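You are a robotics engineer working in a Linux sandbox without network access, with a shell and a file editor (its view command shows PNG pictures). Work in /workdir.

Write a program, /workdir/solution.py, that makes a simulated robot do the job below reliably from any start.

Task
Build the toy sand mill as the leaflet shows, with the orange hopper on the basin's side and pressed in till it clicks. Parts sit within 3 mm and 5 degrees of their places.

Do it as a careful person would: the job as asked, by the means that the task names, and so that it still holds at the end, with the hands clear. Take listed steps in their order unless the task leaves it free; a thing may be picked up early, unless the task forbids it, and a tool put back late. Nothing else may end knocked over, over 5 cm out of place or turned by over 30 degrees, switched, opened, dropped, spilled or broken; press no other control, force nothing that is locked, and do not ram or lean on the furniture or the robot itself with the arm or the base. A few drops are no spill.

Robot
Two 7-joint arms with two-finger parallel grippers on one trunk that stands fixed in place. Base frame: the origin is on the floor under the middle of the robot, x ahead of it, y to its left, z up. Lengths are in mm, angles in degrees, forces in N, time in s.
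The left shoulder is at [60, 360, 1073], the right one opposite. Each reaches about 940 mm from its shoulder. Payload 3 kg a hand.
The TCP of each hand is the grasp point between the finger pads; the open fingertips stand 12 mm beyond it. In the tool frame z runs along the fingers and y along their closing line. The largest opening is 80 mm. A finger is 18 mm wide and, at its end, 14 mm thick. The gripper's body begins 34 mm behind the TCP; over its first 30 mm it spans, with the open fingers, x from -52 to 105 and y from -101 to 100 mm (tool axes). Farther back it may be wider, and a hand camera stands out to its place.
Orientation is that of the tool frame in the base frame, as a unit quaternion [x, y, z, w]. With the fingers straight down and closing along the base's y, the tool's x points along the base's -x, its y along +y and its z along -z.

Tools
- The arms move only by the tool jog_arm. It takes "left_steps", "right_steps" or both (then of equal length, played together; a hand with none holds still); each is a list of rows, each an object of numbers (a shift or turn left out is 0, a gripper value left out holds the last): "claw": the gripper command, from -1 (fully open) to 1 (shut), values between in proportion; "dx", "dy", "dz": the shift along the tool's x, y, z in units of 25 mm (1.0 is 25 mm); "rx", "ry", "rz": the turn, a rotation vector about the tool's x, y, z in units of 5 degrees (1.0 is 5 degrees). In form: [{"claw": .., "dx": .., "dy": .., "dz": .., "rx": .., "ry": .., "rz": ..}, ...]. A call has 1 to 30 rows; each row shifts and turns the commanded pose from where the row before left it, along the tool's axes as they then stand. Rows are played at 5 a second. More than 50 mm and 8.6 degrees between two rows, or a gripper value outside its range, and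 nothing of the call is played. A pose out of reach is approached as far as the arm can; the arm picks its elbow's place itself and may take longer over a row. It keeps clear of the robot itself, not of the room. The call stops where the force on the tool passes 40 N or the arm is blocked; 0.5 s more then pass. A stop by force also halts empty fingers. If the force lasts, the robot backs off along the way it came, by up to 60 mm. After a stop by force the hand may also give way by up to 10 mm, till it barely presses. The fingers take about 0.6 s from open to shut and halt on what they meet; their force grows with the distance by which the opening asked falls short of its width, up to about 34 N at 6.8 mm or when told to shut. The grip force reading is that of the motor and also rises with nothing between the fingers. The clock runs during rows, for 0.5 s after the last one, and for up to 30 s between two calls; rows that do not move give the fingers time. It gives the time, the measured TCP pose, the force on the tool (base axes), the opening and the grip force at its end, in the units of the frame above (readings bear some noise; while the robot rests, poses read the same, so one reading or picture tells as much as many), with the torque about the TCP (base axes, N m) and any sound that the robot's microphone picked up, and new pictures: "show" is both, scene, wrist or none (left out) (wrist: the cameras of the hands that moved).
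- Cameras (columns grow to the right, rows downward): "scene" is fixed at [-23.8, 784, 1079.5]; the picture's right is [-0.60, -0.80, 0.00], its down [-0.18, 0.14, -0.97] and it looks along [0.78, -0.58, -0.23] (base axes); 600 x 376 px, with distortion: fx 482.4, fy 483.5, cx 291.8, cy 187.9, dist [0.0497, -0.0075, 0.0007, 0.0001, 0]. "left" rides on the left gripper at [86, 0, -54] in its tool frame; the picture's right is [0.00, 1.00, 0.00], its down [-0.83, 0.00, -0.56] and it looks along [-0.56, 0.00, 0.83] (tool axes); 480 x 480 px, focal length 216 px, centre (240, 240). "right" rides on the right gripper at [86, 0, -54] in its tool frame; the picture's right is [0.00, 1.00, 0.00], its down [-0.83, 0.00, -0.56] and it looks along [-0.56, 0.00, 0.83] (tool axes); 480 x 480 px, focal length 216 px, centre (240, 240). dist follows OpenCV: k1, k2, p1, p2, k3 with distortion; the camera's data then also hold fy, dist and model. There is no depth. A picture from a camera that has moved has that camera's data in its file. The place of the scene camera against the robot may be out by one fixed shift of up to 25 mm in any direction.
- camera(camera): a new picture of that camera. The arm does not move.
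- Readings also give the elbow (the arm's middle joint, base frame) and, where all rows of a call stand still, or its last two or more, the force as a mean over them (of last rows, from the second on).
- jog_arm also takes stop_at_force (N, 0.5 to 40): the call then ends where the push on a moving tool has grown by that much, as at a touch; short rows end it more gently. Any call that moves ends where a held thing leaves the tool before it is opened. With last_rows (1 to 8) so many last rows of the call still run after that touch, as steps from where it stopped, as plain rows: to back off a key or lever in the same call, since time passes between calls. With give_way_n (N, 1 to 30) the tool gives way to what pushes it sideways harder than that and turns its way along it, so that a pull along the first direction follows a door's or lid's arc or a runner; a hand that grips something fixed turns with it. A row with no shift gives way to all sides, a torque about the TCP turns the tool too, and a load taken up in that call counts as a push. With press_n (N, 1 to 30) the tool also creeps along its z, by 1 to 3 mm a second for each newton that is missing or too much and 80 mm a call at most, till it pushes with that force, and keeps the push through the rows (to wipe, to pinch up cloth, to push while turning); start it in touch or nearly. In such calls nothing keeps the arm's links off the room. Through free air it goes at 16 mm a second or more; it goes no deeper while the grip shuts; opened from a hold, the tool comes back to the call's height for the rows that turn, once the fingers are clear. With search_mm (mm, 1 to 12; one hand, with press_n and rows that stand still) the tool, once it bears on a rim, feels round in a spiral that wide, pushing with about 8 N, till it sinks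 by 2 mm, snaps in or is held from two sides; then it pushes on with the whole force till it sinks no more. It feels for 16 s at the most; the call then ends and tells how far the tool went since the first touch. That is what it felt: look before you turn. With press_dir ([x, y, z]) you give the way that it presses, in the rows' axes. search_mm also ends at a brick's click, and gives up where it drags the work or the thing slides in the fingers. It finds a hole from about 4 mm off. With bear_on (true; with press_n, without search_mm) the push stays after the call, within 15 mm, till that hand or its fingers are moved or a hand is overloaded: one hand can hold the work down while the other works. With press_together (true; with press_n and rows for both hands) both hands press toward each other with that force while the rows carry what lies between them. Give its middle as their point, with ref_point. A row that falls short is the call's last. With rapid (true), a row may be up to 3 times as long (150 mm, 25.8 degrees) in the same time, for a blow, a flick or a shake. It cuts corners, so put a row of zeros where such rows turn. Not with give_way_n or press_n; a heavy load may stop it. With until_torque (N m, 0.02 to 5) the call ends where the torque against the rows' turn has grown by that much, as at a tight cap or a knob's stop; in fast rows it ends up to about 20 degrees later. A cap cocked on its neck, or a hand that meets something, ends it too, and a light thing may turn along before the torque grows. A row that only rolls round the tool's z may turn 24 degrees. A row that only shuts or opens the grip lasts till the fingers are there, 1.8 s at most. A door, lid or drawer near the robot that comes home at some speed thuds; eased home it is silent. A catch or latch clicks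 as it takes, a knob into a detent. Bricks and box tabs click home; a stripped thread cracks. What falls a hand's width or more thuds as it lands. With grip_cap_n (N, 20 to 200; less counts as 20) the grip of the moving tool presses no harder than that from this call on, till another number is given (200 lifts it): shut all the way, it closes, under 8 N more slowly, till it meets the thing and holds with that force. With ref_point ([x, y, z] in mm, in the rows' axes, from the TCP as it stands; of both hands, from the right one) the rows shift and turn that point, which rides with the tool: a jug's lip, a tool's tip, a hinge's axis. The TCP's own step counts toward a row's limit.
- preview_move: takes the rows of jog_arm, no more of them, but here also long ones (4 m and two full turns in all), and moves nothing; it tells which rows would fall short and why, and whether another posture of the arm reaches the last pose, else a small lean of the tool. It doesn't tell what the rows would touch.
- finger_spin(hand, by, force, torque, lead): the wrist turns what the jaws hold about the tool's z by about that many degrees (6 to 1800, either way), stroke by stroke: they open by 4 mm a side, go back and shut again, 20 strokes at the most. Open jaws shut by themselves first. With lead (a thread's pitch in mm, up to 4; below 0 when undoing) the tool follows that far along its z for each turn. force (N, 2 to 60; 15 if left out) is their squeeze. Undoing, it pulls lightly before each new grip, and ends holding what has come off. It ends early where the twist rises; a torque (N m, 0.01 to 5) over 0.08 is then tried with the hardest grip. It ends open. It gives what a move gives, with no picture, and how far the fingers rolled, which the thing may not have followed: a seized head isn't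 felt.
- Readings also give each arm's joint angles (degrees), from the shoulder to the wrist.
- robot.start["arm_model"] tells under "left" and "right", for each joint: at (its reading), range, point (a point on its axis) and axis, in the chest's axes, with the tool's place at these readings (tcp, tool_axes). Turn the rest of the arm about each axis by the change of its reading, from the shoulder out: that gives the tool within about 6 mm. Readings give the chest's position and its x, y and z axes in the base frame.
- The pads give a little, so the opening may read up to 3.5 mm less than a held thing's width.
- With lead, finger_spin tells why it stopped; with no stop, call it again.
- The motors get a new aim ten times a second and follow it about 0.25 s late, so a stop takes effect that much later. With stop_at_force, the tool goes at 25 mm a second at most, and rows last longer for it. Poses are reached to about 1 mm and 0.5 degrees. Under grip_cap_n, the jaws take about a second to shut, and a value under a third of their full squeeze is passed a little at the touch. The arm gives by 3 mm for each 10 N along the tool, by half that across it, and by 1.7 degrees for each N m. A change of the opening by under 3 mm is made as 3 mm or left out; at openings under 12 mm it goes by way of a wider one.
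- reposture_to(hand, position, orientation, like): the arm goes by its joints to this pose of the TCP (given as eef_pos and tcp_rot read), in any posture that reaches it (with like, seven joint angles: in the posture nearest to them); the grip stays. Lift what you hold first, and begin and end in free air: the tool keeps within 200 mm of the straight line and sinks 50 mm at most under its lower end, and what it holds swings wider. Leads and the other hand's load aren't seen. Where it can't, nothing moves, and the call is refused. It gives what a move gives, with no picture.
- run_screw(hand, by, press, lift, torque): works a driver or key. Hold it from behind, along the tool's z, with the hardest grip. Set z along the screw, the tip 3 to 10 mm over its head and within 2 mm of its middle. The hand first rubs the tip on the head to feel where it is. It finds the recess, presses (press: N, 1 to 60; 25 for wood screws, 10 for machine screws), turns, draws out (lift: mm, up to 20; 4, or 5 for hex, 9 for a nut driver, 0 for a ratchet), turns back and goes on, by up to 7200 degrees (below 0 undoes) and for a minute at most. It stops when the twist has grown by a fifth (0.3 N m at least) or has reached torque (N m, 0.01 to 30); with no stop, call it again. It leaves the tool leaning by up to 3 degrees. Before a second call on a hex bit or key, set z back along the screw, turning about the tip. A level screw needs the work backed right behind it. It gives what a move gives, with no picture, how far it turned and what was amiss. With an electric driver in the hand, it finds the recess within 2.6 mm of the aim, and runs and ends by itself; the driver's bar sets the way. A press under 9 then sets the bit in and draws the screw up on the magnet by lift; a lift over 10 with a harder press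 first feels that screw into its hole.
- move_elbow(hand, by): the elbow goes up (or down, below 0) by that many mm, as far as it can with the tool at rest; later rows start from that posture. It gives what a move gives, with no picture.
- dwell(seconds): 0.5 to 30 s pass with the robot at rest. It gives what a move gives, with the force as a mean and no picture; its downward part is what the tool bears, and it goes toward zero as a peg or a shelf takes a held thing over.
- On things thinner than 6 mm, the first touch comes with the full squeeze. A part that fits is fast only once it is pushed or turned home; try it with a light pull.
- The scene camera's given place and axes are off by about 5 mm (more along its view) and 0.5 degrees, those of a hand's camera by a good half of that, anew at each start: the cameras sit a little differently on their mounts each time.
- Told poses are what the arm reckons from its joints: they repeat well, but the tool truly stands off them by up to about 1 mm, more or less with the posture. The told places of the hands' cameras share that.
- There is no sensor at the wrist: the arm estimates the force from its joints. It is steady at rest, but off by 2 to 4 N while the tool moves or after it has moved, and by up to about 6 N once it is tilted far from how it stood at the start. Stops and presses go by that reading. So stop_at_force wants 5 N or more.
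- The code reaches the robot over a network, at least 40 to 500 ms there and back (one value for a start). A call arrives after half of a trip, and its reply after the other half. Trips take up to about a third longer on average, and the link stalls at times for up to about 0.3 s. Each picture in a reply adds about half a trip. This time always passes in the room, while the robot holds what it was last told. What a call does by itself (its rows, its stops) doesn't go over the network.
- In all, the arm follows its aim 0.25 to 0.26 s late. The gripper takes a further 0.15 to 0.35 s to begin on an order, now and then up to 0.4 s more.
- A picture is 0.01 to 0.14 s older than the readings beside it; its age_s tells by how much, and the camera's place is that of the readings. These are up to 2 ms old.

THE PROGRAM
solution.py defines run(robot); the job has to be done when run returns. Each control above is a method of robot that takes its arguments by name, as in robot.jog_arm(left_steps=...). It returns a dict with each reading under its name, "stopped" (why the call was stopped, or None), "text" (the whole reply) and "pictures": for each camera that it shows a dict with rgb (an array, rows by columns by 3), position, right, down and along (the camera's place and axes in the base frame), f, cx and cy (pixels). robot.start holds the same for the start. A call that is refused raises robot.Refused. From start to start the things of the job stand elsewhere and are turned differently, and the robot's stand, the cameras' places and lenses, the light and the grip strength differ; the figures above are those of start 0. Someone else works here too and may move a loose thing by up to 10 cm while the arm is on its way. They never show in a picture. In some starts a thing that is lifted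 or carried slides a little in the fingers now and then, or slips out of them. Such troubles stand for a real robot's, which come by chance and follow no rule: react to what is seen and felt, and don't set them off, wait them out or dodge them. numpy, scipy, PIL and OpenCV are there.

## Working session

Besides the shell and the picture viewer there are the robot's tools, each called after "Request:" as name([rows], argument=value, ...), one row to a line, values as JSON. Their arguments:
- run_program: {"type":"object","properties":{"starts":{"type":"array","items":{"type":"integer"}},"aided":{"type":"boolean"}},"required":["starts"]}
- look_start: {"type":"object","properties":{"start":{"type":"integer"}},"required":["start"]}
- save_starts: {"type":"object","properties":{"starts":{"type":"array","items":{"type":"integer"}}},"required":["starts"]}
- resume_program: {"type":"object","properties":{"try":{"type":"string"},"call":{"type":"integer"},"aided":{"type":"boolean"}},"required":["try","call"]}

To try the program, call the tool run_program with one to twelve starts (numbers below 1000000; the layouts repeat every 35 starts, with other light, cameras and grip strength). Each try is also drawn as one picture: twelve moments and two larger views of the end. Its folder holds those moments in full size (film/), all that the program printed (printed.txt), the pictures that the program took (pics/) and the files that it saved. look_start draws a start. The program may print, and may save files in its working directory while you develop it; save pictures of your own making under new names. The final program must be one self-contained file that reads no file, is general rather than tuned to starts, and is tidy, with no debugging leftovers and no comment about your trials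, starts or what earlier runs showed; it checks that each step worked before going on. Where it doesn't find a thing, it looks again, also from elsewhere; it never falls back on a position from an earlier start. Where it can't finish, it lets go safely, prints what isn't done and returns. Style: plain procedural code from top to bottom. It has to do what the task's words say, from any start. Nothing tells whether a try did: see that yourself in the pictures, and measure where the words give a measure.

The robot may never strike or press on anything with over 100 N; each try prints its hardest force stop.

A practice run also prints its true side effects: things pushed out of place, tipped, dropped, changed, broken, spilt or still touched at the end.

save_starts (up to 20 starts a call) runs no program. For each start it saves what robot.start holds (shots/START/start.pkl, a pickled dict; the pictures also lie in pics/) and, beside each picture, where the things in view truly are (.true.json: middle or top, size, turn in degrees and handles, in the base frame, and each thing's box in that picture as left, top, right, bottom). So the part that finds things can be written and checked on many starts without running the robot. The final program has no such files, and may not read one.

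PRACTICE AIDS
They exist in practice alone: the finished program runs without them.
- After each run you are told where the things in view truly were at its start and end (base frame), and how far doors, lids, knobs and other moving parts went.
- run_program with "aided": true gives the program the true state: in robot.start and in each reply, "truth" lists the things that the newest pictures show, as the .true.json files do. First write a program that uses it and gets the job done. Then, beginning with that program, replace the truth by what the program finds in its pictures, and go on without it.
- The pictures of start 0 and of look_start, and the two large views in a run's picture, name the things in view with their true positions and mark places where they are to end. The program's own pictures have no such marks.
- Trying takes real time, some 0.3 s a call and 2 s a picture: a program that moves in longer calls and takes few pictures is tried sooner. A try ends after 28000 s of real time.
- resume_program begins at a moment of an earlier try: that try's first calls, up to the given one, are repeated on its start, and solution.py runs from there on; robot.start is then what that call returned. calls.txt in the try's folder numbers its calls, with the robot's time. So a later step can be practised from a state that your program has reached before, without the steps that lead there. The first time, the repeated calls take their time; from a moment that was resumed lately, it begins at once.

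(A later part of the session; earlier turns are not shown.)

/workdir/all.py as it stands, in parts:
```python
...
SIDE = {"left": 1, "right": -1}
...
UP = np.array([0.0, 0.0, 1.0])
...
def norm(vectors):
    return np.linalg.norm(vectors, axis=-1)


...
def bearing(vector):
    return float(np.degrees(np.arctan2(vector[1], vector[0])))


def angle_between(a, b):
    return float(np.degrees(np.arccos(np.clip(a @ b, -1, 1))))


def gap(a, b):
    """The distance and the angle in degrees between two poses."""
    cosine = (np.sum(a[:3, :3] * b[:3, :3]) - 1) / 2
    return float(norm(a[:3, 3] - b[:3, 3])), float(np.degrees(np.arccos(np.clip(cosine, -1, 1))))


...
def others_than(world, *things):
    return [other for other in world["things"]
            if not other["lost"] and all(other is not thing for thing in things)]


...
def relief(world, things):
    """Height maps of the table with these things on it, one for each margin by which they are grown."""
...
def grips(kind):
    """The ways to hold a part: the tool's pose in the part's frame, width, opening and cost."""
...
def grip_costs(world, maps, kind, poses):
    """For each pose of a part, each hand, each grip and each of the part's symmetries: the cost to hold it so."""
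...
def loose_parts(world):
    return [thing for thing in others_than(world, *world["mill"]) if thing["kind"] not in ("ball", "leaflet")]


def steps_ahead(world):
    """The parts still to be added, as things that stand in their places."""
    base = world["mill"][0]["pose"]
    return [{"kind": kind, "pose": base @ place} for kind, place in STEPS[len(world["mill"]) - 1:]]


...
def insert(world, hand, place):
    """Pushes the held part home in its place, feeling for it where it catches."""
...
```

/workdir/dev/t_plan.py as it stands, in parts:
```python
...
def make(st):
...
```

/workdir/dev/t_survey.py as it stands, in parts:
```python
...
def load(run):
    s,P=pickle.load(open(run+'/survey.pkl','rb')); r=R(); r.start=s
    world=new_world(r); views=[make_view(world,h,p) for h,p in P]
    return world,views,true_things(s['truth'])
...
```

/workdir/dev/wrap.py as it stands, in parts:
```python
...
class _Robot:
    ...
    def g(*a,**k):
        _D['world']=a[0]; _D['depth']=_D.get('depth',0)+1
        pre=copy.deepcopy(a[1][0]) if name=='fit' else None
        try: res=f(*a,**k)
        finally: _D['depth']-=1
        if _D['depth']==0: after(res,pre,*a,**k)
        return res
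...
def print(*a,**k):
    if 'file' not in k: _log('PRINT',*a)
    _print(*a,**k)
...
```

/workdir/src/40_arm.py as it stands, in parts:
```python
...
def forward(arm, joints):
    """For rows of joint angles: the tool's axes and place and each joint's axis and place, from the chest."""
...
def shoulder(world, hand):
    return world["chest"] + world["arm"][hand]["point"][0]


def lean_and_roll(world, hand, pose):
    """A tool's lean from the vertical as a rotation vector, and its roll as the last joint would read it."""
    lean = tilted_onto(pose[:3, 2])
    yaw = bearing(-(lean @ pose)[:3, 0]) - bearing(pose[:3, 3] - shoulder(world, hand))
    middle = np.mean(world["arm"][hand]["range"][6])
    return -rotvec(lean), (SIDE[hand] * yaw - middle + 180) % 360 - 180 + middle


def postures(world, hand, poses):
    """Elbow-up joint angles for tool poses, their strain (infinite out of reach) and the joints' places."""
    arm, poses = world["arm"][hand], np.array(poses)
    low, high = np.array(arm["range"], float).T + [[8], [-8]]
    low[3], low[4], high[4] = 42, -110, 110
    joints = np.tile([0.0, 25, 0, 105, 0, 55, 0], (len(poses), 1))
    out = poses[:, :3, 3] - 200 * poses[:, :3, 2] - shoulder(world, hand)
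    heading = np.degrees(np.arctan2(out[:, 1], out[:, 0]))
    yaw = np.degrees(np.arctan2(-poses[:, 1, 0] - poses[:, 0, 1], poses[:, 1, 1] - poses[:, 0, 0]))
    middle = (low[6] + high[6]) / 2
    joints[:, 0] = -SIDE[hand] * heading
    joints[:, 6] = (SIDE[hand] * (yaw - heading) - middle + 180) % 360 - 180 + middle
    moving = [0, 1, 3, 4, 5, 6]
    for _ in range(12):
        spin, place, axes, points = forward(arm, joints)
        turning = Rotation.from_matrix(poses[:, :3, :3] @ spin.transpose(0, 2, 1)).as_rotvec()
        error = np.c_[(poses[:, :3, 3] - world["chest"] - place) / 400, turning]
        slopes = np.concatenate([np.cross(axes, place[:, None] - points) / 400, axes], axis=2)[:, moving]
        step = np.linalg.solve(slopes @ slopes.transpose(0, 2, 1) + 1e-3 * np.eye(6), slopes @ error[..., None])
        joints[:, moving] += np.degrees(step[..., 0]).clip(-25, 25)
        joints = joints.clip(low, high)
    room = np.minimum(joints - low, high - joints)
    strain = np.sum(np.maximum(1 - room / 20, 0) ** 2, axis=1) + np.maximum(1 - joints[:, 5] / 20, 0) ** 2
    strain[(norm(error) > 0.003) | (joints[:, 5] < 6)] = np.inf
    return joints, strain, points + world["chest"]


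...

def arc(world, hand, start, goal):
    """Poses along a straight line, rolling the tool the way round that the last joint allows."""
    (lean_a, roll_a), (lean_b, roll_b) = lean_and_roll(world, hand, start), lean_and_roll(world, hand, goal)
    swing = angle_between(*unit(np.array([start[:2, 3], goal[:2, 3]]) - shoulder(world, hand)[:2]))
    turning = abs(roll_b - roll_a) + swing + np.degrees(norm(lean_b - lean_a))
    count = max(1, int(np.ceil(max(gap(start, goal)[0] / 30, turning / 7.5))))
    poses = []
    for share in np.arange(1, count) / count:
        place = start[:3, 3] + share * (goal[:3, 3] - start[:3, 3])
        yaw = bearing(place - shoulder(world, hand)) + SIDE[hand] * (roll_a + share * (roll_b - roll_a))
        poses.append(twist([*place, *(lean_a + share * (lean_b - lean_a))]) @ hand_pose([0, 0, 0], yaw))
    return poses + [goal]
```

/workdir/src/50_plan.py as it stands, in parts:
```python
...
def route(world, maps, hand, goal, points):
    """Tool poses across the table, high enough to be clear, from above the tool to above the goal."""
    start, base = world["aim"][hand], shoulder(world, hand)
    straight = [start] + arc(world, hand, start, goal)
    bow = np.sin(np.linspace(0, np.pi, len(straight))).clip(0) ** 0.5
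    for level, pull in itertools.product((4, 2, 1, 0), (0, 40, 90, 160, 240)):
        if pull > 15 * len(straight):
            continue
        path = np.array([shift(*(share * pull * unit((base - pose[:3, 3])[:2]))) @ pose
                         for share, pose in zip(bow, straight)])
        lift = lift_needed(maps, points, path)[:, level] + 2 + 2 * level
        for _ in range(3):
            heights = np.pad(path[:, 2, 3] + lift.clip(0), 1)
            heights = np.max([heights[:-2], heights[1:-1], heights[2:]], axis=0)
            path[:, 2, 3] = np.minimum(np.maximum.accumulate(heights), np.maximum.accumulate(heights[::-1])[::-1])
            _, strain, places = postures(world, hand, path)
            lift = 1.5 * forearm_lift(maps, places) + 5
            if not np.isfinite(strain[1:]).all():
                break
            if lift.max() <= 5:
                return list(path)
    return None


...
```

```bash
cd /workdir && cat src/60_task.py dev/wrap.py dev/lg.sh dev/t_plan.py
```

```text
def loose_parts(world):
    return [thing for thing in others_than(world, *world["mill"]) if thing["kind"] not in ("ball", "leaflet")]


def steps_ahead(world):
    """The parts still to be added, as things that stand in their places."""
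    base = world["mill"][0]["pose"]
    return [{"kind": kind, "pose": base @ place} for kind, place in STEPS[len(world["mill"]) - 1:]]


def plan_aside(world, thing, keep_free=()):
    """Plans to move a part to where it can be had when its turn comes, away from the given things."""
    ahead = steps_ahead(world)
    last = max(k for k, step in enumerate(ahead) if step["kind"] == thing["kind"])
    zones = [{"kind": "ball", "pose": shift(*other["pose"][:2, 3], world["table"])} for other in keep_free]
    return plan(world, thing, ahead[last]["pose"], ahead[:last] + zones)


def with_room(world, thing, planner):
    """The planner's move for a part or, where neighbours hem the part in, a move that takes one of them away."""
    move, removed = planner(thing), []
    eased = move["cost"]
    for neighbour in sorted(loose_parts(world), key=lambda other: gap(other["pose"], thing["pose"])[0])[1:]:
        if move["cost"] < REGRIP or eased + REGRIP * len(removed) < move["cost"]:
            break
        neighbour["lost"] = True
        removed.append(neighbour)
        eased = planner(thing)["cost"]
    for neighbour in removed:
        neighbour["lost"] = False
    for neighbour in reversed(removed if eased + REGRIP * len(removed) < move["cost"] else []):
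        aside = plan_aside(world, neighbour, [thing, neighbour])
        if aside["cost"] + eased < move["cost"]:
            return {**aside, "cost": aside["cost"] + eased}
    return move


def next_move(world):
    """The leaflet's next step, unless the growing mill would hem in a later part that has to be moved first."""
    ahead, loose = steps_ahead(world), loose_parts(world)
    fixed = others_than(world, *loose)
    maps = [relief(world, fixed + ahead[:count]) for count in range(len(ahead))]
    for thing in loose:
        last = max(k for k, step in enumerate(ahead) if step["kind"] == thing["kind"])
        now, soon, then = (grip_costs(world, maps[count], thing["kind"], [thing["pose"]]).min()
                           for count in (0, min(1, last), last))
        if then > now + REGRIP and soon > now + 0.3:
            move = with_room(world, thing, lambda part: plan_aside(world, part))
            if np.isfinite(move["cost"]):
                return move
    moves = [with_room(world, thing, lambda part: plan(world, part, ahead[0]["pose"]))
             for thing in loose if thing["kind"] == ahead[0]["kind"]]
    move = min(moves, key=lambda move: move["cost"], default={"cost": np.inf})
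    require(np.isfinite(move["cost"]), f"there is no way to get at the {NAMES[ahead[0]['kind']]}")
    return move


# ---------------------------------------------------------------- moving about and keeping watch

def travel(world, hand, goal, opening=None):
    """Goes up and across to the goal, or as far above it as is clear of all things, if there is a way."""
    if world["busy"] != hand:
        park(world, world["busy"])
        world["busy"] = hand
    points = [hand_points(round(opening_of(world, hand))), hand_points(opening or 0)]
    if world["held"]:
        points.append(carry(world["held"]["in_hand"], shape(world["held"]["kind"])["cloud"]))
    maps = relief(world, others_than(world, world["held"]))
    if any(thing["lost"] for thing in world["things"]):
        maps = maps.clip(world["table"] + 110)
    path = route(world, maps, hand, goal, np.vstack(points))
    if path:
        require(not jog(world, hand, path[:1], step=20), "the hand was stopped on its way up")
        require(not jog(world, hand, path[1:], opening=opening, still=2), "the hand was stopped on its way")
        straighten(world, hand)
    return bool(path)


def park(world, hand):
    require(travel(world, hand, hand_pose(world["chest"] + [350, SIDE[hand] * 480, 30], 0), 80),
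            f"the {hand} hand has no way back")


def look_over(world):
    """Views of the whole table from high up."""
    views = []
    for hand in (OTHER[world["busy"]], world["busy"]):
        for aside, yaw in ((480, -35), (170, 0)):
            place = world["chest"] + [510, SIDE[hand] * aside, -10]
            if travel(world, hand, hand_pose(place, SIDE[hand] * yaw, 10), 80):
                views.append(look(world, hand))
    return views


def look_around(world, point, hand=None, sides=(-70, 0, 70)):
    """Views of a place from several sides."""
    hand = hand or min(HANDS, key=lambda h: norm(point - shoulder(world, h)) + 150 * (h != world["busy"]))
    place, views = [*point[:2], max(world["table"] + 200, point[2] + 70)], []
    for side in sides:
        for back in (50, 130, 210):
            if travel(world, hand, hand_pose(place, bearing(point - shoulder(world, hand)) + side) @ shift(back), 80):
                views.append(look(world, hand))
                break
    return views


def survey(world):
    """Finds the table, the cameras' true mounts and the things."""
    views = [make_view(world, hand, world["robot"].start["pictures"][hand]) for hand in HANDS]
    calibrate(world, views, (14, 10, 7, 5, 3, 3))
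    views += look_over(world)
    world["table"] = guess_table(views) + 3
    for batch in (world["things"][:5], world["things"]):
        for thing in batch:
            if thing["lost"]:
                hunt(world, thing, views)
        calibrate(world, views, (8, 6, 4, 3, 3, 2, 2))
    places = np.array([thing["pose"][:3, 3] for thing in loose_parts(world)])
    require(len(places) > 3, "the mill's parts are not in sight")
    for hand in (world["busy"], OTHER[world["busy"]]):
        nearest = np.argsort(norm(places - shoulder(world, hand)))[:4]
        views += look_around(world, places[nearest].mean(axis=0), hand, (-80, 80))
    calibrate(world, views, (6, 4, 3, 3, 2, 2))
    for thing in world["things"]:
        if thing["lost"]:
            hunt(world, thing, views)
    world["tabletop"] = ConvexHull([thing["pose"][:2, 3] for thing in others_than(world)]).equations


def find_again(world, thing):
    """Looks for a lost thing around where it was last, then all over the table."""
    x, y = middle_of(thing)[:2]
    area, views = (x - 200, y - 200, x + 200, y + 200), []
    if x > WORKSPACE[0]:
        views = look_around(world, np.array([x, y, world["table"]]))
        hunt(world, thing, views, area, fallen=True)
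    if thing["lost"]:
        hunt(world, thing, views + look_over(world), fallen=True)
    require(not thing["lost"], f"the {NAMES[thing['kind']]} is not in sight")


def stand(world, thing):
    """Levels a thing that stands upright on the table. Returns whether it does."""
    kind, pose, centre = thing["kind"], thing["pose"], shift(*middle_of(thing))
    up = max(((pose @ twin)[:3, 2] for twin in symmetries(kind)), key=lambda axis: axis[2])
    level = centre @ tilted_onto(-up) @ inverse(centre) @ pose
    stands = angle_between(up, UP) < 6 and abs(world["table"] - lowest(kind, level)) < 5
    if stands:
        thing["pose"] = raised(level, world["table"] - lowest(kind, level))
    return stands


def follow(world, things, views):
    """Fits a loose thing, or the base with all that is built on it, to new views. Returns the likeness."""
    slack = ON_TABLE if stand(world, things[0]) else LYING
    for part in things[1:]:
        part["pose"], part["lost"] = things[0]["pose"] @ part["place"], False
    fit(world, things, views, slack, (9, 6, 4, 3, 2, 2))
    return likeness(world, things, views)


def review(world, view, target):
    """Checks that the things around the hand's target still are where they were."""
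    for things in [world["mill"]] + [[thing] for thing in others_than(world, target, *world["mill"])]:
        before = [thing["pose"] for thing in things]
        coloured, pixels = sum(colour_share(world, view, thing) for thing in things)
        if things[0]["kind"] == "leaflet" or norm((before[0] - view["tool"])[:2, 3]) > 260 or pixels < 300:
            continue
        match = follow(world, things, [view])
        gone = match < 0.3 and (pixels > 1500 if things[0]["kind"] == "bridge" else coloured < 0.7 * pixels)
        if match < 0.7 or gap(before[0], things[0]["pose"])[0] < 5:
            for thing, pose in zip(things, before):
                thing["pose"], thing["lost"] = pose, gone
        require(not gone, f"the {NAMES[things[0]['kind']]} has been moved")


# ---------------------------------------------------------------- picking and placing

IN_FINGERS = slack_of(4, 0.4, 4, 1, 8, 1)
PLAY = slack_of(0.5, 0.5, 0.2, 0.1, 0.1, 0.7)
ENTRY = 12


def pick_up(world, move):
    thing, hand, grip = move["thing"], move["hand"], move["grip"]
    name = NAMES[thing["kind"]]
    thing["pose"] = move["from"]
    planned = thing["pose"] @ grip["pose"]
    require(travel(world, hand, raised(planned, 30), grip["opening"]), f"there is no way to the {name}")
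    for attempt in range(4):
        view = look(world, hand)
        thing["lost"] = follow(world, [thing], [view]) < 0.4
        require(not thing["lost"], f"the {name} has been moved")
        tool = nearest_twin(thing["kind"], thing["pose"], move["from"]) @ grip["pose"]
        require(gap(tool, planned) < (8, 0) and gap(tool, planned)[1] < 12, f"the {name} stands a little elsewhere")
        if attempt and gap(tool, view["tool"])[0] < 2:
            break
        review(world, view, thing)
        above = raised(tool, view["tool"][2, 3] - tool[2, 3])
        require(not jog(world, hand, [above, tool], step=8, stop_at_force=8), f"the fingers met the {name} too soon")
    in_hand = inverse(view["tool"]) @ thing["pose"]
    thing["in_hand"] = shift(y=-(inverse(view["tool"]) @ tool)[1, 3]) @ in_hand
    set_fingers(world, hand, 0)
    thing["width"], thing["opening"] = opening_of(world, hand), grip["opening"]
    if abs(thing["width"] - grip["width"] + 0.5) > 3.5:
        thing["lost"] = True
        set_fingers(world, hand, grip["opening"])
        raise Setback(f"the fingers missed the {name}")
    world["held"] = thing
    jog(world, hand, [raised(world["aim"][hand], 16)], step=6)


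def measure_held(world, view):
    """Finds out whether the held part has slid in the fingers, and how."""
    thing = world["held"]
    best = likeness(world, [thing], [view]) + 0.08, thing["in_hand"]
    for down, ahead, swing in itertools.product((0, 8), (0, 8, -8), (0, 15, -15)):
        thing["pose"] = view["tool"] @ shift(ahead, 0, down) @ turn("y", swing) @ thing["in_hand"]
        fit(world, [thing], [view], IN_FINGERS, (12, 9, 7, 5, 4, 3, 3, 2), view["tool"])
        best = max(best, (likeness(world, [thing], [view]), inverse(view["tool"]) @ thing["pose"]), key=lambda b: b[0])
        if best[0] > 0.65:
            break
    thing["in_hand"], thing["pose"] = best[1], view["tool"] @ best[1]


def bring_over(world, hand, goals):
    """Carries the held part to above the handiest of some poses, and returns that pose."""
    thing = world["held"]
    twins = np.array([goal @ twin for goal in goals for twin in symmetries(thing["kind"])]).reshape(-1, 4, 4)
    tools = twins @ inverse(thing["in_hand"])
    costs = pose_costs(world, relief(world, others_than(world, thing)), hand, tools, thing["opening"])
    costs += [0.001 * sum(gap(tool, world["aim"][hand])) for tool in tools]
    for k in np.argsort(costs)[:4]:
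        if np.isfinite(costs[k]) and travel(world, hand, raised(tools[k], 25)):
            return twins[k]
    raise Setback(f"there is no way to put the {NAMES[thing['kind']]} down")


def let_go(world, hand):
    thing, world["held"] = world["held"], None
    thing["pose"] = tool_pose(world, hand) @ thing["in_hand"]
    set_fingers(world, hand, thing["opening"])
    jog(world, hand, [raised(world["aim"][hand], 50)], step=8, still=1)


def set_down(world, hand, goals):
    """Stands the held part on the table."""
    thing = world["held"]
    goal = bring_over(world, hand, goals)
    view = look(world, hand)
    measure_held(world, view)
    review(world, view, thing)
    tool = goal @ inverse(thing["in_hand"])
    jog(world, hand, [raised(tool, view["tool"][2, 3] - tool[2, 3]), raised(tool, 4)], step=8, stop_at_force=7)
    jog(world, hand, [raised(tool, -1)], step=1.5, stop_at_force=5)
    let_go(world, hand)
    thing["lost"] = follow(world, [thing], [look(world, hand)]) < 0.4


def locate(world, view, place):
    """Where a place in the mill lies, going most by the parts that bear it."""
    mill = world["mill"]
    follow(world, mill, [view])
    bearers = [part for part in mill[1:] if part["kind"] == BEARER[STEPS[len(mill) - 1][0], len(mill) > 4]
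               and part["place"][1, 3] * place[1, 3] >= 0]
    if not bearers:
        return mill[0]["pose"] @ place
    fit(world, bearers, [view], PLAY, (3, 2, 2), mill[0]["pose"] @ place)
    return bearers[0]["pose"] @ inverse(bearers[0]["place"]) @ place


BEARER = {("blue", False): "base", ("wheel", False): "blue", ("green", False): "blue", ("green", True): "blue",
          ("wheel", True): "green", ("bridge", True): "green", ("hopper", True): "bridge",
          ("strainer", True): "hopper", ("flag", True): "bridge"}


def line_up(world, hand, place, height):
    """Looks at the held part and at its place, and brings it to that height above. Returns the seated tool's pose."""
    view = look(world, hand)
    measure_held(world, view)
    review(world, view, world["held"])
    tool = locate(world, view, place) @ inverse(world["held"]["in_hand"])
    above = raised(tool, max(height, view["tool"][2, 3] - tool[2, 3]))
    jog(world, hand, [above, raised(tool, height)], step=6, still=1, stop_at_force=7)
    return tool


def press(world, hand, force, rows, **options):
    jog(world, hand, still=rows, press_n=force, press_dir=(-world["aim"][hand][2, :3]).tolist(), **options)


def insert(world, hand, place):
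    """Pushes the held part home in its place, feeling for it where it catches."""
    thing = world["held"]
    for attempt in range(4):
        line_up(world, hand, place, ENTRY + 5)
        tool = line_up(world, hand, place, ENTRY + 3)
        jog(world, hand, [raised(tool, -1.5)], step=2, stop_at_force=7)
        if tool_pose(world, hand)[2, 3] > tool[2, 3] + 1:
            press(world, hand, 8, 8)
        if attempt > 1 and tool_pose(world, hand)[2, 3] > tool[2, 3] + 5:
            press(world, hand, 10, 3, search_mm=3)
        if thing["kind"] == "hopper" and tool_pose(world, hand)[2, 3] < tool[2, 3] + 6:
            for force in (20, 30, 30):
                press(world, hand, force, 12)
                if world["reading"].get("heard"):
                    return
        view = look(world, hand)
        measure_held(world, view)
        if thing["kind"] != "hopper" and thing["pose"][2, 3] < locate(world, view, place)[2, 3] + 3:
            return
        jog(world, hand, [raised(world["aim"][hand], 10)], step=4, still=1)
    raise Setback(f"the {NAMES[thing['kind']]} does not go home")


def add_to_mill(world, hand):
    """Puts the held part in its place in the mill, lets go and checks that it sits right."""
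    thing, mill = world["held"], world["mill"]
    kind, place = STEPS[len(mill) - 1]
    turned = inverse(mill[0]["pose"]) @ bring_over(world, hand, [mill[0]["pose"] @ place])
    insert(world, hand, turned)
    let_go(world, hand)
    views = [look(world, hand)]
    for last in (False, True):
        follow(world, mill, views)
        thing["pose"] = mill[0]["pose"] @ turned
        fit(world, [thing], views, slack_of(2, 2, 2, 1, 20 if kind == "wheel" else 1, 4))
        distance, angle = gap(nearest_twin(kind, thing["pose"], mill[0]["pose"] @ place), mill[0]["pose"] @ place)
        if kind == "wheel":
            angle = angle_between(thing["pose"][:3, 1], (mill[0]["pose"] @ turned)[:3, 1])
        sits = kind == "hopper" or (distance < 3 and angle < 3.5 and likeness(world, [thing], views) > 0.45)
        if sits and (last or kind != "flag"):
            thing["place"] = place
            mill.append(thing)
            return
        if not last:
            views += look_around(world, middle_of(thing), hand)
    thing["lost"] = likeness(world, [thing], views) < 0.45
    raise Setback(f"the {NAMES[kind]} does not sit right")


def set_aside(world):
    """Stands the held part on the nearest free piece of table."""
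    kind = world["held"]["kind"]
    spots = free_spots(world, relief(world, others_than(world, world["held"])), kind)
    set_down(world, world["busy"], [shift(*spot, world["table"]) @ turn("z", yaw) @ rests(kind)[0]
                                    for spot in spots for yaw in range(0, 360, 90)])


def build(world):
    setbacks = 0
    for _ in range(60):
        if len(world["mill"]) > len(STEPS) or setbacks > 6:
            break
        try:
            if world["held"]:
                set_aside(world)
            for thing in world["things"]:
                if thing["lost"] and "place" not in thing and thing["kind"] not in ("ball", "leaflet"):
                    find_again(world, thing)
            move = next_move(world)
            pick_up(world, move)
            if move["final"]:
                add_to_mill(world, move["hand"])
            else:
                set_down(world, move["hand"], [move["to"]])
            setbacks = 0
        except (Setback, world["robot"].Refused) as trouble:
            print("Setback:", trouble)
            setbacks += 1


def run(robot):
    world = {"robot": robot, "reading": robot.start, "arm": robot.start["arm_model"], "table": 0,
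             "chest": np.array(robot.start["chest position"], float), "held": None, "busy": "right",
             "mount": {hand: nominal_mount(hand) for hand in HANDS},
             "cast": {hand: colour_cast(robot.start["pictures"][hand]) for hand in HANDS}}
    world["aim"] = {hand: tool_pose(world, hand) for hand in HANDS}
    kinds = ["leaflet", "green", "green", "blue", "blue", "wheel", "wheel", "ball", "base", "hopper", "strainer", "bridge", "flag"]
    world["things"] = [{"kind": kind, "pose": np.eye(4), "lost": True} for kind in kinds]
    world["mill"] = [world["things"][kinds.index("base")]]
    survey(world)
    build(world)
    park(world, world["busy"])
    for kind, _ in STEPS[len(world["mill"]) - 1:]:
        print(f"Not done: the {NAMES[kind]} is not in its place.")

# ================= development wrapper (not part of the final program)
import pickle, copy, time, traceback, sys, inspect
_LOG=open('log.txt','w'); _D={'pics':[], 'world':None,'n':0,'truth':None}
def _log(*a): print(*a,file=_LOG,flush=True)
def _r(v,n=1): return np.round(np.array(v,float),n).tolist()
_NAMES={'yellow mill base':'base','blue side frame':'blue','green side frame':'green','red paddle wheel':'wheel','white bridge':'bridge','purple strainer':'strainer','pink flag':'flag','orange hopper':'hopper','tennis ball':'ball','sand mill leaflet':'leaflet'}
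def _true(th):
    c=[t for t in (_D['truth'] or []) if _NAMES.get(t['name'])==th['kind']]
    if not c: return ''
    t=min(c,key=lambda t:norm(np.array(t['centre'])-middle_of(th)))
    return f"| true {t['centre']} yaw {t['yaw']} tilt {t['tilt']} z {t['foot_top_z']}"
def _p(pose): return f"{_r(pose[:3,3])} yaw {bearing(pose[:3,0]):.1f} tilt {angle_between(pose[:3,2],UP):.1f}"
def _th(th): return f"{th['kind']} mid {_r(middle_of(th))} yaw {bearing(th['pose'][:3,0]):.1f} tilt {angle_between(th['pose'][:3,2],UP):.1f}"
def _snap(w): return {'things':copy.deepcopy(w['things']),'mount':dict(w['mount']),'table':w['table'],'held':[i for i,t in enumerate(w['things']) if t is w['held']],'mill':[i for m in w['mill'] for i,t in enumerate(w['things']) if t is m]}
class _Robot:
    def __init__(s,r): s.r=r; s.start=r.start; s.Refused=r.Refused
    def __getattr__(s,name):
        def call(**k):
            w=_D['world']
            if w is not None and _D['pics'] and 'after' not in _D['pics'][-1]: _D['pics'][-1]['after']=_snap(w)
            who='<'.join(f.function for f in inspect.stack(0)[2:4])
            try: r=getattr(s.r,name)(**k)
            except s.Refused as e:
                _D['n']+=1; _log('REFUSED',name,e); raise
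            _D['n']+=1
            if r.get('truth'): _D['truth']=r['truth']
            if name=='camera':
                h=k['camera']; p=dict(r['pictures'][h]); p['rgb']=cv2.imencode('.png',p['rgb'])[1]
                _D['pics'].append({'hand':h,'pic':p,'width':w['reading'].get(h+'_width'),'truth':r.get('truth'),'before':_snap(w),'who':who,'call':_D['n']})
                _log(f"{_D['n']} PIC {len(_D['pics'])-1} {h} {who}")
            else:
                h=k.get('hand') or ('left' if 'left_steps' in k else 'right')
                o={a:b for a,b in k.items() if a in('stop_at_force','press_n','search_mm','give_way_n','by')}
                extra={a:b for a,b in r.items() if not a.startswith(('left','right','chest')) and a not in('text','truth','pictures','time_s','stopped')}
                _log(f"{_D['n']} {name[:5]} {h[0]} {who} {o or ''} t{r['time_s']} p{r[h+'_eef_pos']} F{r.get(h+'_mean force',r[h+'_ft_force'])} w{r[h+'_width']} g{r[h+'_finger_force']} q{_r(r[h+'_joint angles'],0)}",r['stopped'] or '',extra or '')
            return r
        return call
def _hook(name,after):
    f=globals()[name]
    def g(*a,**k):
        _D['world']=a[0]; _D['depth']=_D.get('depth',0)+1
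        pre=copy.deepcopy(a[1][0]) if name=='fit' else None
        try: res=f(*a,**k)
        finally: _D['depth']-=1
        if _D['depth']==0: after(res,pre,*a,**k)
        return res
    globals()[name]=g
def _a_fit(res,pre,w,things,views,*a,**k):
    th=things[0]; d=inverse(pre['pose'])@th['pose']
    _log('     fit',inspect.stack(0)[2].function[:7],inspect.stack(0)[3].function[:7],len(things),_th(th),'moved',_r(middle_of(th)-middle_of(pre)),_r(np.degrees(rotvec(d))),'like',round(likeness(w,things,views),2),_true(th))
_hook('fit',_a_fit)
_hook('hunt',lambda res,pre,w,th,*a,**k:_log('     hunt',_th(th),round(res,2),_true(th)))
_hook('calibrate',lambda res,pre,w,*a,**k:_log('     calibrate table',round(w['table'],1),[_r((inverse(nominal_mount(h))@w['mount'][h])[:3,3]) for h in HANDS]))
_hook('next_move',lambda m,pre,w,*a,**k:_log('PLAN',_th(m['thing']),m['hand'],'width',m['grip']['width'],'lean',round(angle_between(m['grip']['pose'][:3,2],-UP)),'cost',round(m['cost'],1),'to',_p(m['to']),m['final']))
_hook('review',lambda *a,**k:None)
_hook('measure_held',lambda res,pre,w,v:_log('     held',_th(w['held']),'in hand',_r(w['held']['in_hand'][:3,3]),'like',round(likeness(w,[w['held']],[v]),2),_true(w['held'])))
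_print=print
def print(*a,**k):
    if 'file' not in k: _log('PRINT',*a)
    _print(*a,**k)
_run=run
def run(robot):
    t=time.process_time()
    try: _run(_Robot(robot))
    except Exception: _log(traceback.format_exc()); print(traceback.format_exc()[-600:])
    finally:
        s={k:v for k,v in robot.start.items()}
        pickle.dump((s,_D['pics']),open('pics.pkl','wb')); _log('cpu',time.process_time()-t)
#!/bin/bash
# usage: lg.sh run from-regex [n]
sed -n "/$2/,\$p" runs/$1/log.txt | grep -v "PIC" | sed 's/ q\[[^]]*\]//; s/jog_a //; s/\.0,/,/g; s/\.0\]/]/g; s/"[a-z]* joints allow[^]]*\]//; s/the force on the tool changed.*tool got/FORCE/; s/, /,/g' | cut -c1-330 | head -${3:-60}
import sys,os; sys.path.insert(0,'/workdir/dev')
from off import *
def sim(world,name):
    world['mill']=[t for t in world['things'] if t['kind']=='base']
    out=name+' '; t0=time.time(); worst=0; n=0
    park={h:hand_pose([350,SIDE[h]*480,1100],0) for h in HANDS}; world['aim']=dict(park)
    while len(world['mill'])<11 and n<25:
        n+=1
        try: m=next_move(world)
        except Setback as e: out+=' FAIL '+str(e); break
        th=m['thing']; h=m['hand']; g=m['grip']; kind=th['kind']
        o=f"{kind[:3]}:{h[0]}{g['width']}/{angle_between(g['pose'][:3,2],-UP):.0f}/{m['cost']:.1f}"
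        r=route(world,relief(world,world['things']),h,raised(m['from']@g['pose'],30),hand_points(g['opening']))
        if r is None: o+='!R1'
        world['aim'][h]=raised(m['from']@g['pose'],16)
        maps=relief(world,others_than(world,th))
        tools=[m['to']@tw@g['pose'] for tw in symmetries(kind)]
        tool=tools[np.argmin(pose_costs(world,maps,h,tools,g['opening']))]
        r=route(world,maps,h,raised(tool,25),np.vstack([hand_points(g['opening']),carry(inverse(g['pose']),shape(kind)['cloud'])]))
        if r is None: o+='!R2'
        world['aim']=dict(park); world['aim'][h]=raised(tool,50)
        th['pose']=m['to']
        if m['final']: world['mill'].append(th)
        out+=(o+(' ' if m['final'] else '> ')) if (m['cost']>1.5 or '!' in o) else '.'
    print(out,n,round(time.time()-t0),flush=True)
def make(st):
    import json
    s=pickle.load(open(f'/workdir/shots/{st}/start.pkl','rb'))
    truth={}
    for f in glob.glob(f'/workdir/shots/{st}/**/*.true.json',recursive=True):
        j=json.load(open(f)); j=j if isinstance(j,list) else j.get('things',j)
        for t in j: truth[(t['name'],tuple(t['centre']))]=t
    T=true_things(truth.values())
    w={'arm':s['arm_model'],'chest':np.array(s['chest position'],float),'things':T,'table':min(t['foot_top_z'][0] for t in truth.values())}
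    fn=f'/workdir/shots/{st}/extra.pkl'
    if not os.path.exists(fn):
        w.update(reading=s,mount={h:nominal_mount(h) for h in HANDS},cast={h:colour_cast(s['pictures'][h]) for h in HANDS})
        V=[make_view(w,h,s['pictures'][h]) for h in HANDS]; E=[]
        for k in ('leaflet','ball'):
            if not any(t['kind']==k for t in T):
                th={'kind':k,'pose':np.eye(4),'lost':True}; hunt(w,th,V)
                if not th['lost']: E.append(th)
                else: print(st,'no',k)
        pickle.dump(E,open(fn,'wb'))
    T+=pickle.load(open(fn,'rb'))
    w['tabletop']=ConvexHull([t['pose'][:2,3] for t in T]).equations
    return w
if __name__=='__main__':
  for st in sys.argv[1:]:
    w=make(st); n=len([t for t in w['things'] if t['kind'] not in('ball','leaflet')])
    if n<11: print(st,'only',n); continue
    sim(w,st)
```

View /workdir/start0/pics/000_scene.png

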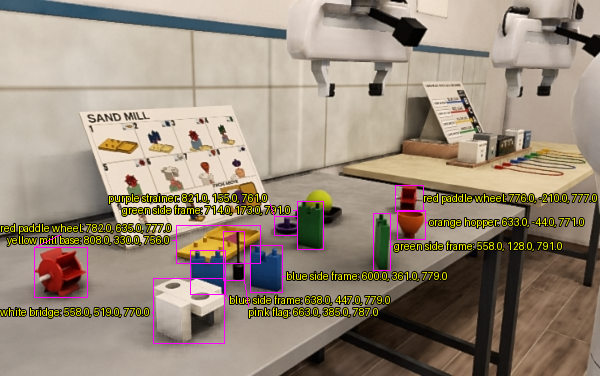

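```bash
cd /workdir && cat dev/off.py dev/rv.py && python3 -c "
import pickle
s=pickle.load(open('shots/7/start.pkl','rb'))
import json
print(json.dumps(s['arm_model']['left']))
print(json.dumps(s['arm_model']['right']['range']), s['arm_model']['right']['axis'])
"; ls runs; du -sh runs; df -h /workdir | tail -1
```

```text
import sys,pickle,time,glob
import numpy as np, cv2
cv2.setNumThreads(1)
src=''.join(open(f).read() for f in sorted(glob.glob('/workdir/src/*.py')))
exec(compile(src,'/workdir/all.py','exec'),globals()); open('/workdir/all.py','w').write(src)
TNAMES={'yellow mill base':'base','blue side frame':'blue','green side frame':'green','red paddle wheel':'wheel','white bridge':'bridge','purple strainer':'strainer','pink flag':'flag','orange hopper':'hopper','tennis ball':'ball','sand mill leaflet':'leaflet'}
def true_things(truth):
    out=[]
    for t in truth:
        k=TNAMES.get(t['name'])
        if not k: continue
        c=t['centre']; z0=t['foot_top_z'][0]
        yaw=[v for kk,v in t.items() if 'turn' in kk or 'yaw' in kk][0]
        p=shift(c[0],c[1],z0)@turn('z',yaw)
        p=p@{'base':shift(-31.5),'bridge':shift(3),'flag':shift(-8),'wheel':rests('wheel')[0],'ball':shift(z=-4),'leaflet':turn('z',90)@shift(-98)}.get(k,np.eye(4))
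        out.append({'kind':k,'pose':p,'lost':False})
    return out
def err(thing,T):
    c=[t for t in T if t['kind']==thing['kind']]
    if not c: return None
    t=min(c,key=lambda t:gap(t['pose'],thing['pose'])[0])
    tw=nearest_twin(thing['kind'],thing['pose'],t['pose'])
    return tw[:3,3]-t['pose'][:3,3], (0 if thing['kind']=='ball' else gap(tw,t['pose'])[1])
def draw(world,view,things=None,sc=2):
    im=cv2.resize(view['rgb'].clip(0,255).astype(np.uint8)[:,:,::-1],None,fx=sc,fy=sc,interpolation=cv2.INTER_CUBIC)
    for th in things or world['things']:
        if th['lost']: continue
        pts,px,n,col,outer=visible_edges(world,view,th)
        for p,o in zip(px,outer):
            cv2.circle(im,tuple((((p+0.5)*sc-0.5)*4).round().astype(int)),4,(255,0,255) if o else (255,255,0),-1,shift=2)
    return im
def montage(ims,cols,fn='/workdir/pics/m.png'):
    ims=list(ims)
    while len(ims)%cols: ims.append(ims[0]*0)
    cv2.imwrite(fn,np.vstack([np.hstack(ims[i:i+cols]) for i in range(0,len(ims),cols)]))
"""replay views of a run: rv.py RUN "[idx]" [kind] [before|after] """
import sys; sys.path.insert(0,'/workdir/dev')
from off import *
import copy
_C={}
def get(run,i,when='after'):
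    if run not in _C: _C.clear(); _C[run]=pickle.load(open(f'/workdir/runs/{run}/pics.pkl','rb'))
    s,P=_C[run]; d=P[i]; sn=copy.deepcopy(d.get(when,d['before'])); h=d['hand']
    w={'things':sn['things'],'mount':sn['mount'],'table':sn['table'],'reading':{h+'_width':d['width']},'arm':s['arm_model'],'chest':np.array(s['chest position'],float),
       'cast':{k:colour_cast(s['pictures'][k]) for k in HANDS},'held':sn['things'][sn['held'][0]] if sn['held'] else None,'mill':[sn['things'][k] for k in sn['mill']]}
    p=dict(d['pic']); p['rgb']=cv2.imdecode(p['rgb'],1)
    return w,make_view(w,h,p),d
def crop(world,view,things,size=380,c=None,r=None,txt=''):
    if c is None:
        th=things[0]; c=project(view,middle_of(th)[None])[0]; r=min(240,shape(th['kind'])['radius']*view['f']/norm(view['camera'][:3,3]-middle_of(th))*1.3)
    sc=size/(2*r); M=np.array([[sc,0,size/2-sc*c[0]],[0,sc,size/2-sc*c[1]]])
    im=cv2.warpAffine(view['rgb'].clip(0,255).astype(np.uint8)[:,:,::-1].copy(),M,(size,size),flags=cv2.INTER_CUBIC)
    for th in things:
        m=match_edges(world,view,th,3); px=project(view,m['points'])
        for p,o,w,f in zip(px,m['outer'],m['weights'],m['offsets']):
            good=w>0.5 and abs(f)<1.3
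            cv2.circle(im,tuple(((M@[*p,1])*4).round().astype(int)),4,((0,255,0) if o else (255,255,0)) if good else (255,0,255),-1,shift=2)
    cv2.putText(im,txt,(5,18),0,0.55,(255,0,0),2)
    return im
if __name__=='__main__':
    run=sys.argv[1]; kind=sys.argv[3] if len(sys.argv)>3 else '-'; when=sys.argv[4] if len(sys.argv)>4 else 'after'
    ims=[]
    for i in eval(sys.argv[2]):
        w,v,d=get(run,i,when)
        if kind=='-': ims.append(crop(w,v,others_than(w),480,(240,240),240,f"{i} {d['who']}"))
        else:
            th=min([t for t in w['things'] if t['kind']==kind],key=lambda t:gap(t['pose'],v['tool'])[0])
            ims.append(crop(w,v,[th],txt=f"{i} {d['who'][:14]}"))
    montage(ims,min(4,len(ims)) if kind=='-' else min(5,len(ims)))
{"at": [6.58, 9.48, 4.43, 105.92, -0.79, 64.64, 11.31], "range": [[-164.0, 164.0], [-99.0, 99.0], [-164.0, 164.0], [6.0, 174.0], [-164.0, 164.0], [-33.0, 179.0], [-209.0, 119.0]], "point": [[60.0, 360.0, 0.0], [60.0, 360.0, 0.0], [111.7, 354.0, 311.7], [191.6, 338.4, 298.1], [566.7, 264.7, 208.2], [566.7, 264.7, 208.2], [653.0, 247.4, 101.2]], "axis": [[0.0, 0.0, -1.0], [0.1147, 0.9934, 0.0], [-0.1636, 0.0189, -0.9864], [0.1899, 0.9817, -0.0127], [-0.8861, 0.177, 0.4284], [0.1958, 0.9807, -0.0003], [0.0001, 0.0002, 1.0]], "slides": [false, false, false, false, false, false, false], "tcp": [653.0, 247.4, 1.2], "tool_axes": [[-1.0, -0.0003, 0.0001], [-0.0003, 1.0, -0.0002], [-0.0001, -0.0002, -1.0]]}
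[[-164.0, 164.0], [-99.0, 99.0], [-164.0, 164.0], [6.0, 174.0], [-164.0, 164.0], [-33.0, 179.0], [-209.0, 119.0]] [[0.0, 0.0, 1.0], [-0.0014, 1.0, 0.0], [-0.0213, 0.0, 0.9998], [0.0028, 1.0, 0.0001], [0.7399, -0.002, -0.6727], [0.0022, 1.0, -0.0006], [0.0013, -0.0006, -1.0]]
003_start4
004_start7
005_start7
006_start11
006_start4
006_start6
007_start23
008_start0
008_start1
008_start10
008_start11
008_start2
008_start3
008_start4
008_start5
008_start6
008_start7
008_start8
008_start9
009_start4
009_start7
663M	runs
/dev/vda        252G  2.2G   79G   3% /
```

```bash
cd /workdir && python3 - <<'E'
import re
p='src/40_arm.py'; s=open(p).read()
a=s.index('def lean_and_roll'); b=s.index('def postures')
s=s[:a]+s[b:]
s=s.replace('''    middle = (low[6] + high[6]) / 2
    joints[:, 0] = -SIDE[hand] * heading
    joints[:, 6] = (SIDE[hand] * (yaw - heading) - middle + 180) % 360 - 180 + middle
    moving = [0, 1, 3, 4, 5, 6]
''','''    joints[:, 0], joints[:, 6] = -SIDE[hand] * heading, SIDE[hand] * (yaw - heading)
    moving = [0, 1, 3, 4, 5, 6]
''')
s=s.replace('''        joints = joints.clip(low, high)
    room = np.minimum(joints - low, high - joints)
''','''        joints[:, :6] = joints[:, :6].clip(low[:6], high[:6])
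    joints[:, 6] -= 360 * np.round((joints[:, 6] - (low[6] + high[6]) / 2) / 360)
    room = np.minimum(joints - low, high - joints)
''')
s=s.replace("strain[(norm(error) > 0.003) | (joints[:, 5] < 6)] = np.inf","strain[(norm(error) > 0.003) | (joints[:, 5] < 6) | (room[:, 6] < 0)] = np.inf")
a=s.index('def arc(')
s=s[:a]+'''def arc(world, hand, goal):
    """Tool poses from the present one to a goal, with all joints turning evenly."""
    now, then = world["reading"][hand + "_joint angles"], postures(world, hand, [goal])[0][0]
    count = 2 + int(max(gap(world["aim"][hand], goal)[0] / 30, norm(then - now) / 6.5))
    poses = np.tile(np.eye(4), (count, 1, 1))
    poses[:, :3, :3], places, _, _ = forward(world["arm"][hand], np.linspace(now, then, count))
    poses[:, :3, 3] = world["chest"] + places
    poses[0], poses[-1] = world["aim"][hand], goal
    return poses


'''
open(p,'w').write(s)
p='src/50_plan.py'; s=open(p).read()
s=s.replace('''    start, base = world["aim"][hand], shoulder(world, hand)
    straight = [start] + arc(world, hand, start, goal)
''','''    straight, base = arc(world, hand, goal), shoulder(world, hand)
''').replace('straight','direct')
open(p,'w').write(s)
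p='dev/t_plan.py'; s=open(p).read()
s=s.replace("def sim(world,name):","""_route=route
def route(world,maps,h,goal,pts):
    world['reading']={h+'_joint angles':postures(world,h,[world['aim'][h]])[0][0]}
    r=_route(world,maps,h,goal,pts)
    if r is not None:
        q=postures(world,h,r)[0]
        if len(q)>1 and np.abs(np.diff(q,axis=0)).max()>25: print('jump',np.abs(np.diff(q,axis=0)).max(axis=0).round())
    return r
def sim(world,name):""")
open(p,'w').write(s)
E
export OMP_NUM_THREADS=1 OPENBLAS_NUM_THREADS=1; (python3 dev/t_plan.py 7 16 &  python3 dev/t_plan.py 17 14; wait)
```

```text
7 .......hop:r58/45/1.9 .. 10 10
16 .......... 10 9
17 .blu:r16/0/4.0> ...gre:r52/45/2.8 ....fla:l5/15/1.6  11 20
14 . FAIL there is no way to get at the blue frame 2 12
```

```bash
cd /workdir && cat > dev/t14.py <<'E'
import sys; sys.path.insert(0,'/workdir/dev')
from t_plan import *
w=make(sys.argv[1]); w['mill']=[t for t in w['things'] if t['kind']=='base']
for t in w['things']: print(t['kind'],t['pose'][:3,3].round(),round(bearing(t['pose'][:3,0])))
ahead=steps_ahead(w)
for t in w['things']:
    if t['kind']=='blue':
        for name,th in (('none',[]),('all',others_than(w,t)),('fixed',others_than(w,*loose_parts(w))),('fixed+1',others_than(w,*loose_parts(w))+ahead[:1])):
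            c=grip_costs(w,relief(w,th),'blue',[t['pose']])[0].min(axis=2)
            print(name,c.round(1).tolist())
print([(g['width'],round(angle_between(g['pose'][:3,2],-UP))) for g in grips('blue')])
for k in (0,1): print(grip_costs(w,relief(w,others_than(w)+ahead[:k]),'blue',[ahead[k]['pose']])[0].min(axis=2).round(1).tolist())
E
export OMP_NUM_THREADS=1 OPENBLAS_NUM_THREADS=1; python3 dev/t14.py 14; ls shots/14/pics
```

```text
base [716. 171. 747.] -91
blue [651. 327. 747.] 112
blue [888.  32. 747.] 27
wheel [720. 551. 781.] 121
green [592. 172. 747.] -43
green [646. -49. 747.] -100
wheel [ 558. -154.  781.] 60
bridge [539. 436. 747.] 91
strainer [ 788. -150.  747.] 25
flag [590.  91. 747.] 125
hopper [ 682. -244.  747.] 163
ball [ 904. -163.  747.] 89
none [[1.0, 0.6, 0.3, 0.2, 0.3, 0.6, inf, 0.9, 0.4, 0.1, 0.0, 0.1, 0.4, inf], [inf, inf, inf, inf, inf, inf, inf, inf, inf, inf, inf, inf, inf, inf]]
all [[1.4, 0.6, 0.3, 0.2, 0.7, 1.6, inf, 0.9, 0.4, 0.1, 0.0, 0.1, 0.4, inf], [inf, inf, inf, inf, inf, inf, inf, inf, inf, inf, inf, inf, inf, inf]]
fixed [[1.0, 0.6, 0.3, 0.2, 0.3, 0.6, inf, 0.9, 0.4, 0.1, 0.0, 0.1, 0.4, inf], [inf, inf, inf, inf, inf, inf, inf, inf, inf, inf, inf, inf, inf, inf]]
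fixed+1 [[1.0, 0.6, 0.3, 0.2, 0.3, 0.6, inf, 0.9, 0.4, 0.1, 0.0, 0.1, 0.4, inf], [inf, inf, inf, inf, inf, inf, inf, inf, inf, inf, inf, inf, inf, inf]]
none [[inf, inf, inf, inf, inf, inf, inf, inf, inf, inf, inf, inf, inf, inf], [inf, inf, inf, inf, inf, inf, inf, inf, inf, inf, inf, inf, inf, inf]]
all [[inf, inf, inf, inf, inf, inf, inf, inf, inf, inf, inf, inf, inf, inf], [inf, inf, inf, inf, inf, inf, inf, inf, inf, inf, inf, inf, inf, inf]]
fixed [[inf, inf, inf, inf, inf, inf, inf, inf, inf, inf, inf, inf, inf, inf], [inf, inf, inf, inf, inf, inf, inf, inf, inf, inf, inf, inf, inf, inf]]
fixed+1 [[inf, inf, inf, inf, inf, inf, inf, inf, inf, inf, inf, inf, inf, inf], [inf, inf, inf, inf, inf, inf, inf, inf, inf, inf, inf, inf, inf, inf]]
[(16, 45), (16, 30), (16, 15), (16, 0), (16, 15), (16, 30), (16, 45), (52, 45), (52, 30), (52, 15), (52, 0), (52, 15), (52, 30), (52, 45)]
[[1.0, 0.7, 0.4, 0.3, 0.4, 0.7, 1.2, inf, 0.9, 0.1, 0.0, 0.1, inf, inf], [inf, inf, inf, inf, inf, inf, inf, 1.3, inf, inf, inf, inf, inf, inf]]
[[inf, inf, inf, inf, inf, inf, inf, inf, inf, 0.5, 0.2, inf, inf, inf], [inf, inf, inf, inf, inf, inf, inf, inf, inf, 0.7, inf, inf, inf, inf]]
000_left.json
000_left.png
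000_left.true.json
000_right.json
000_right.png
000_right.true.json
000_scene.json
000_scene.png
000_scene.true.json
```

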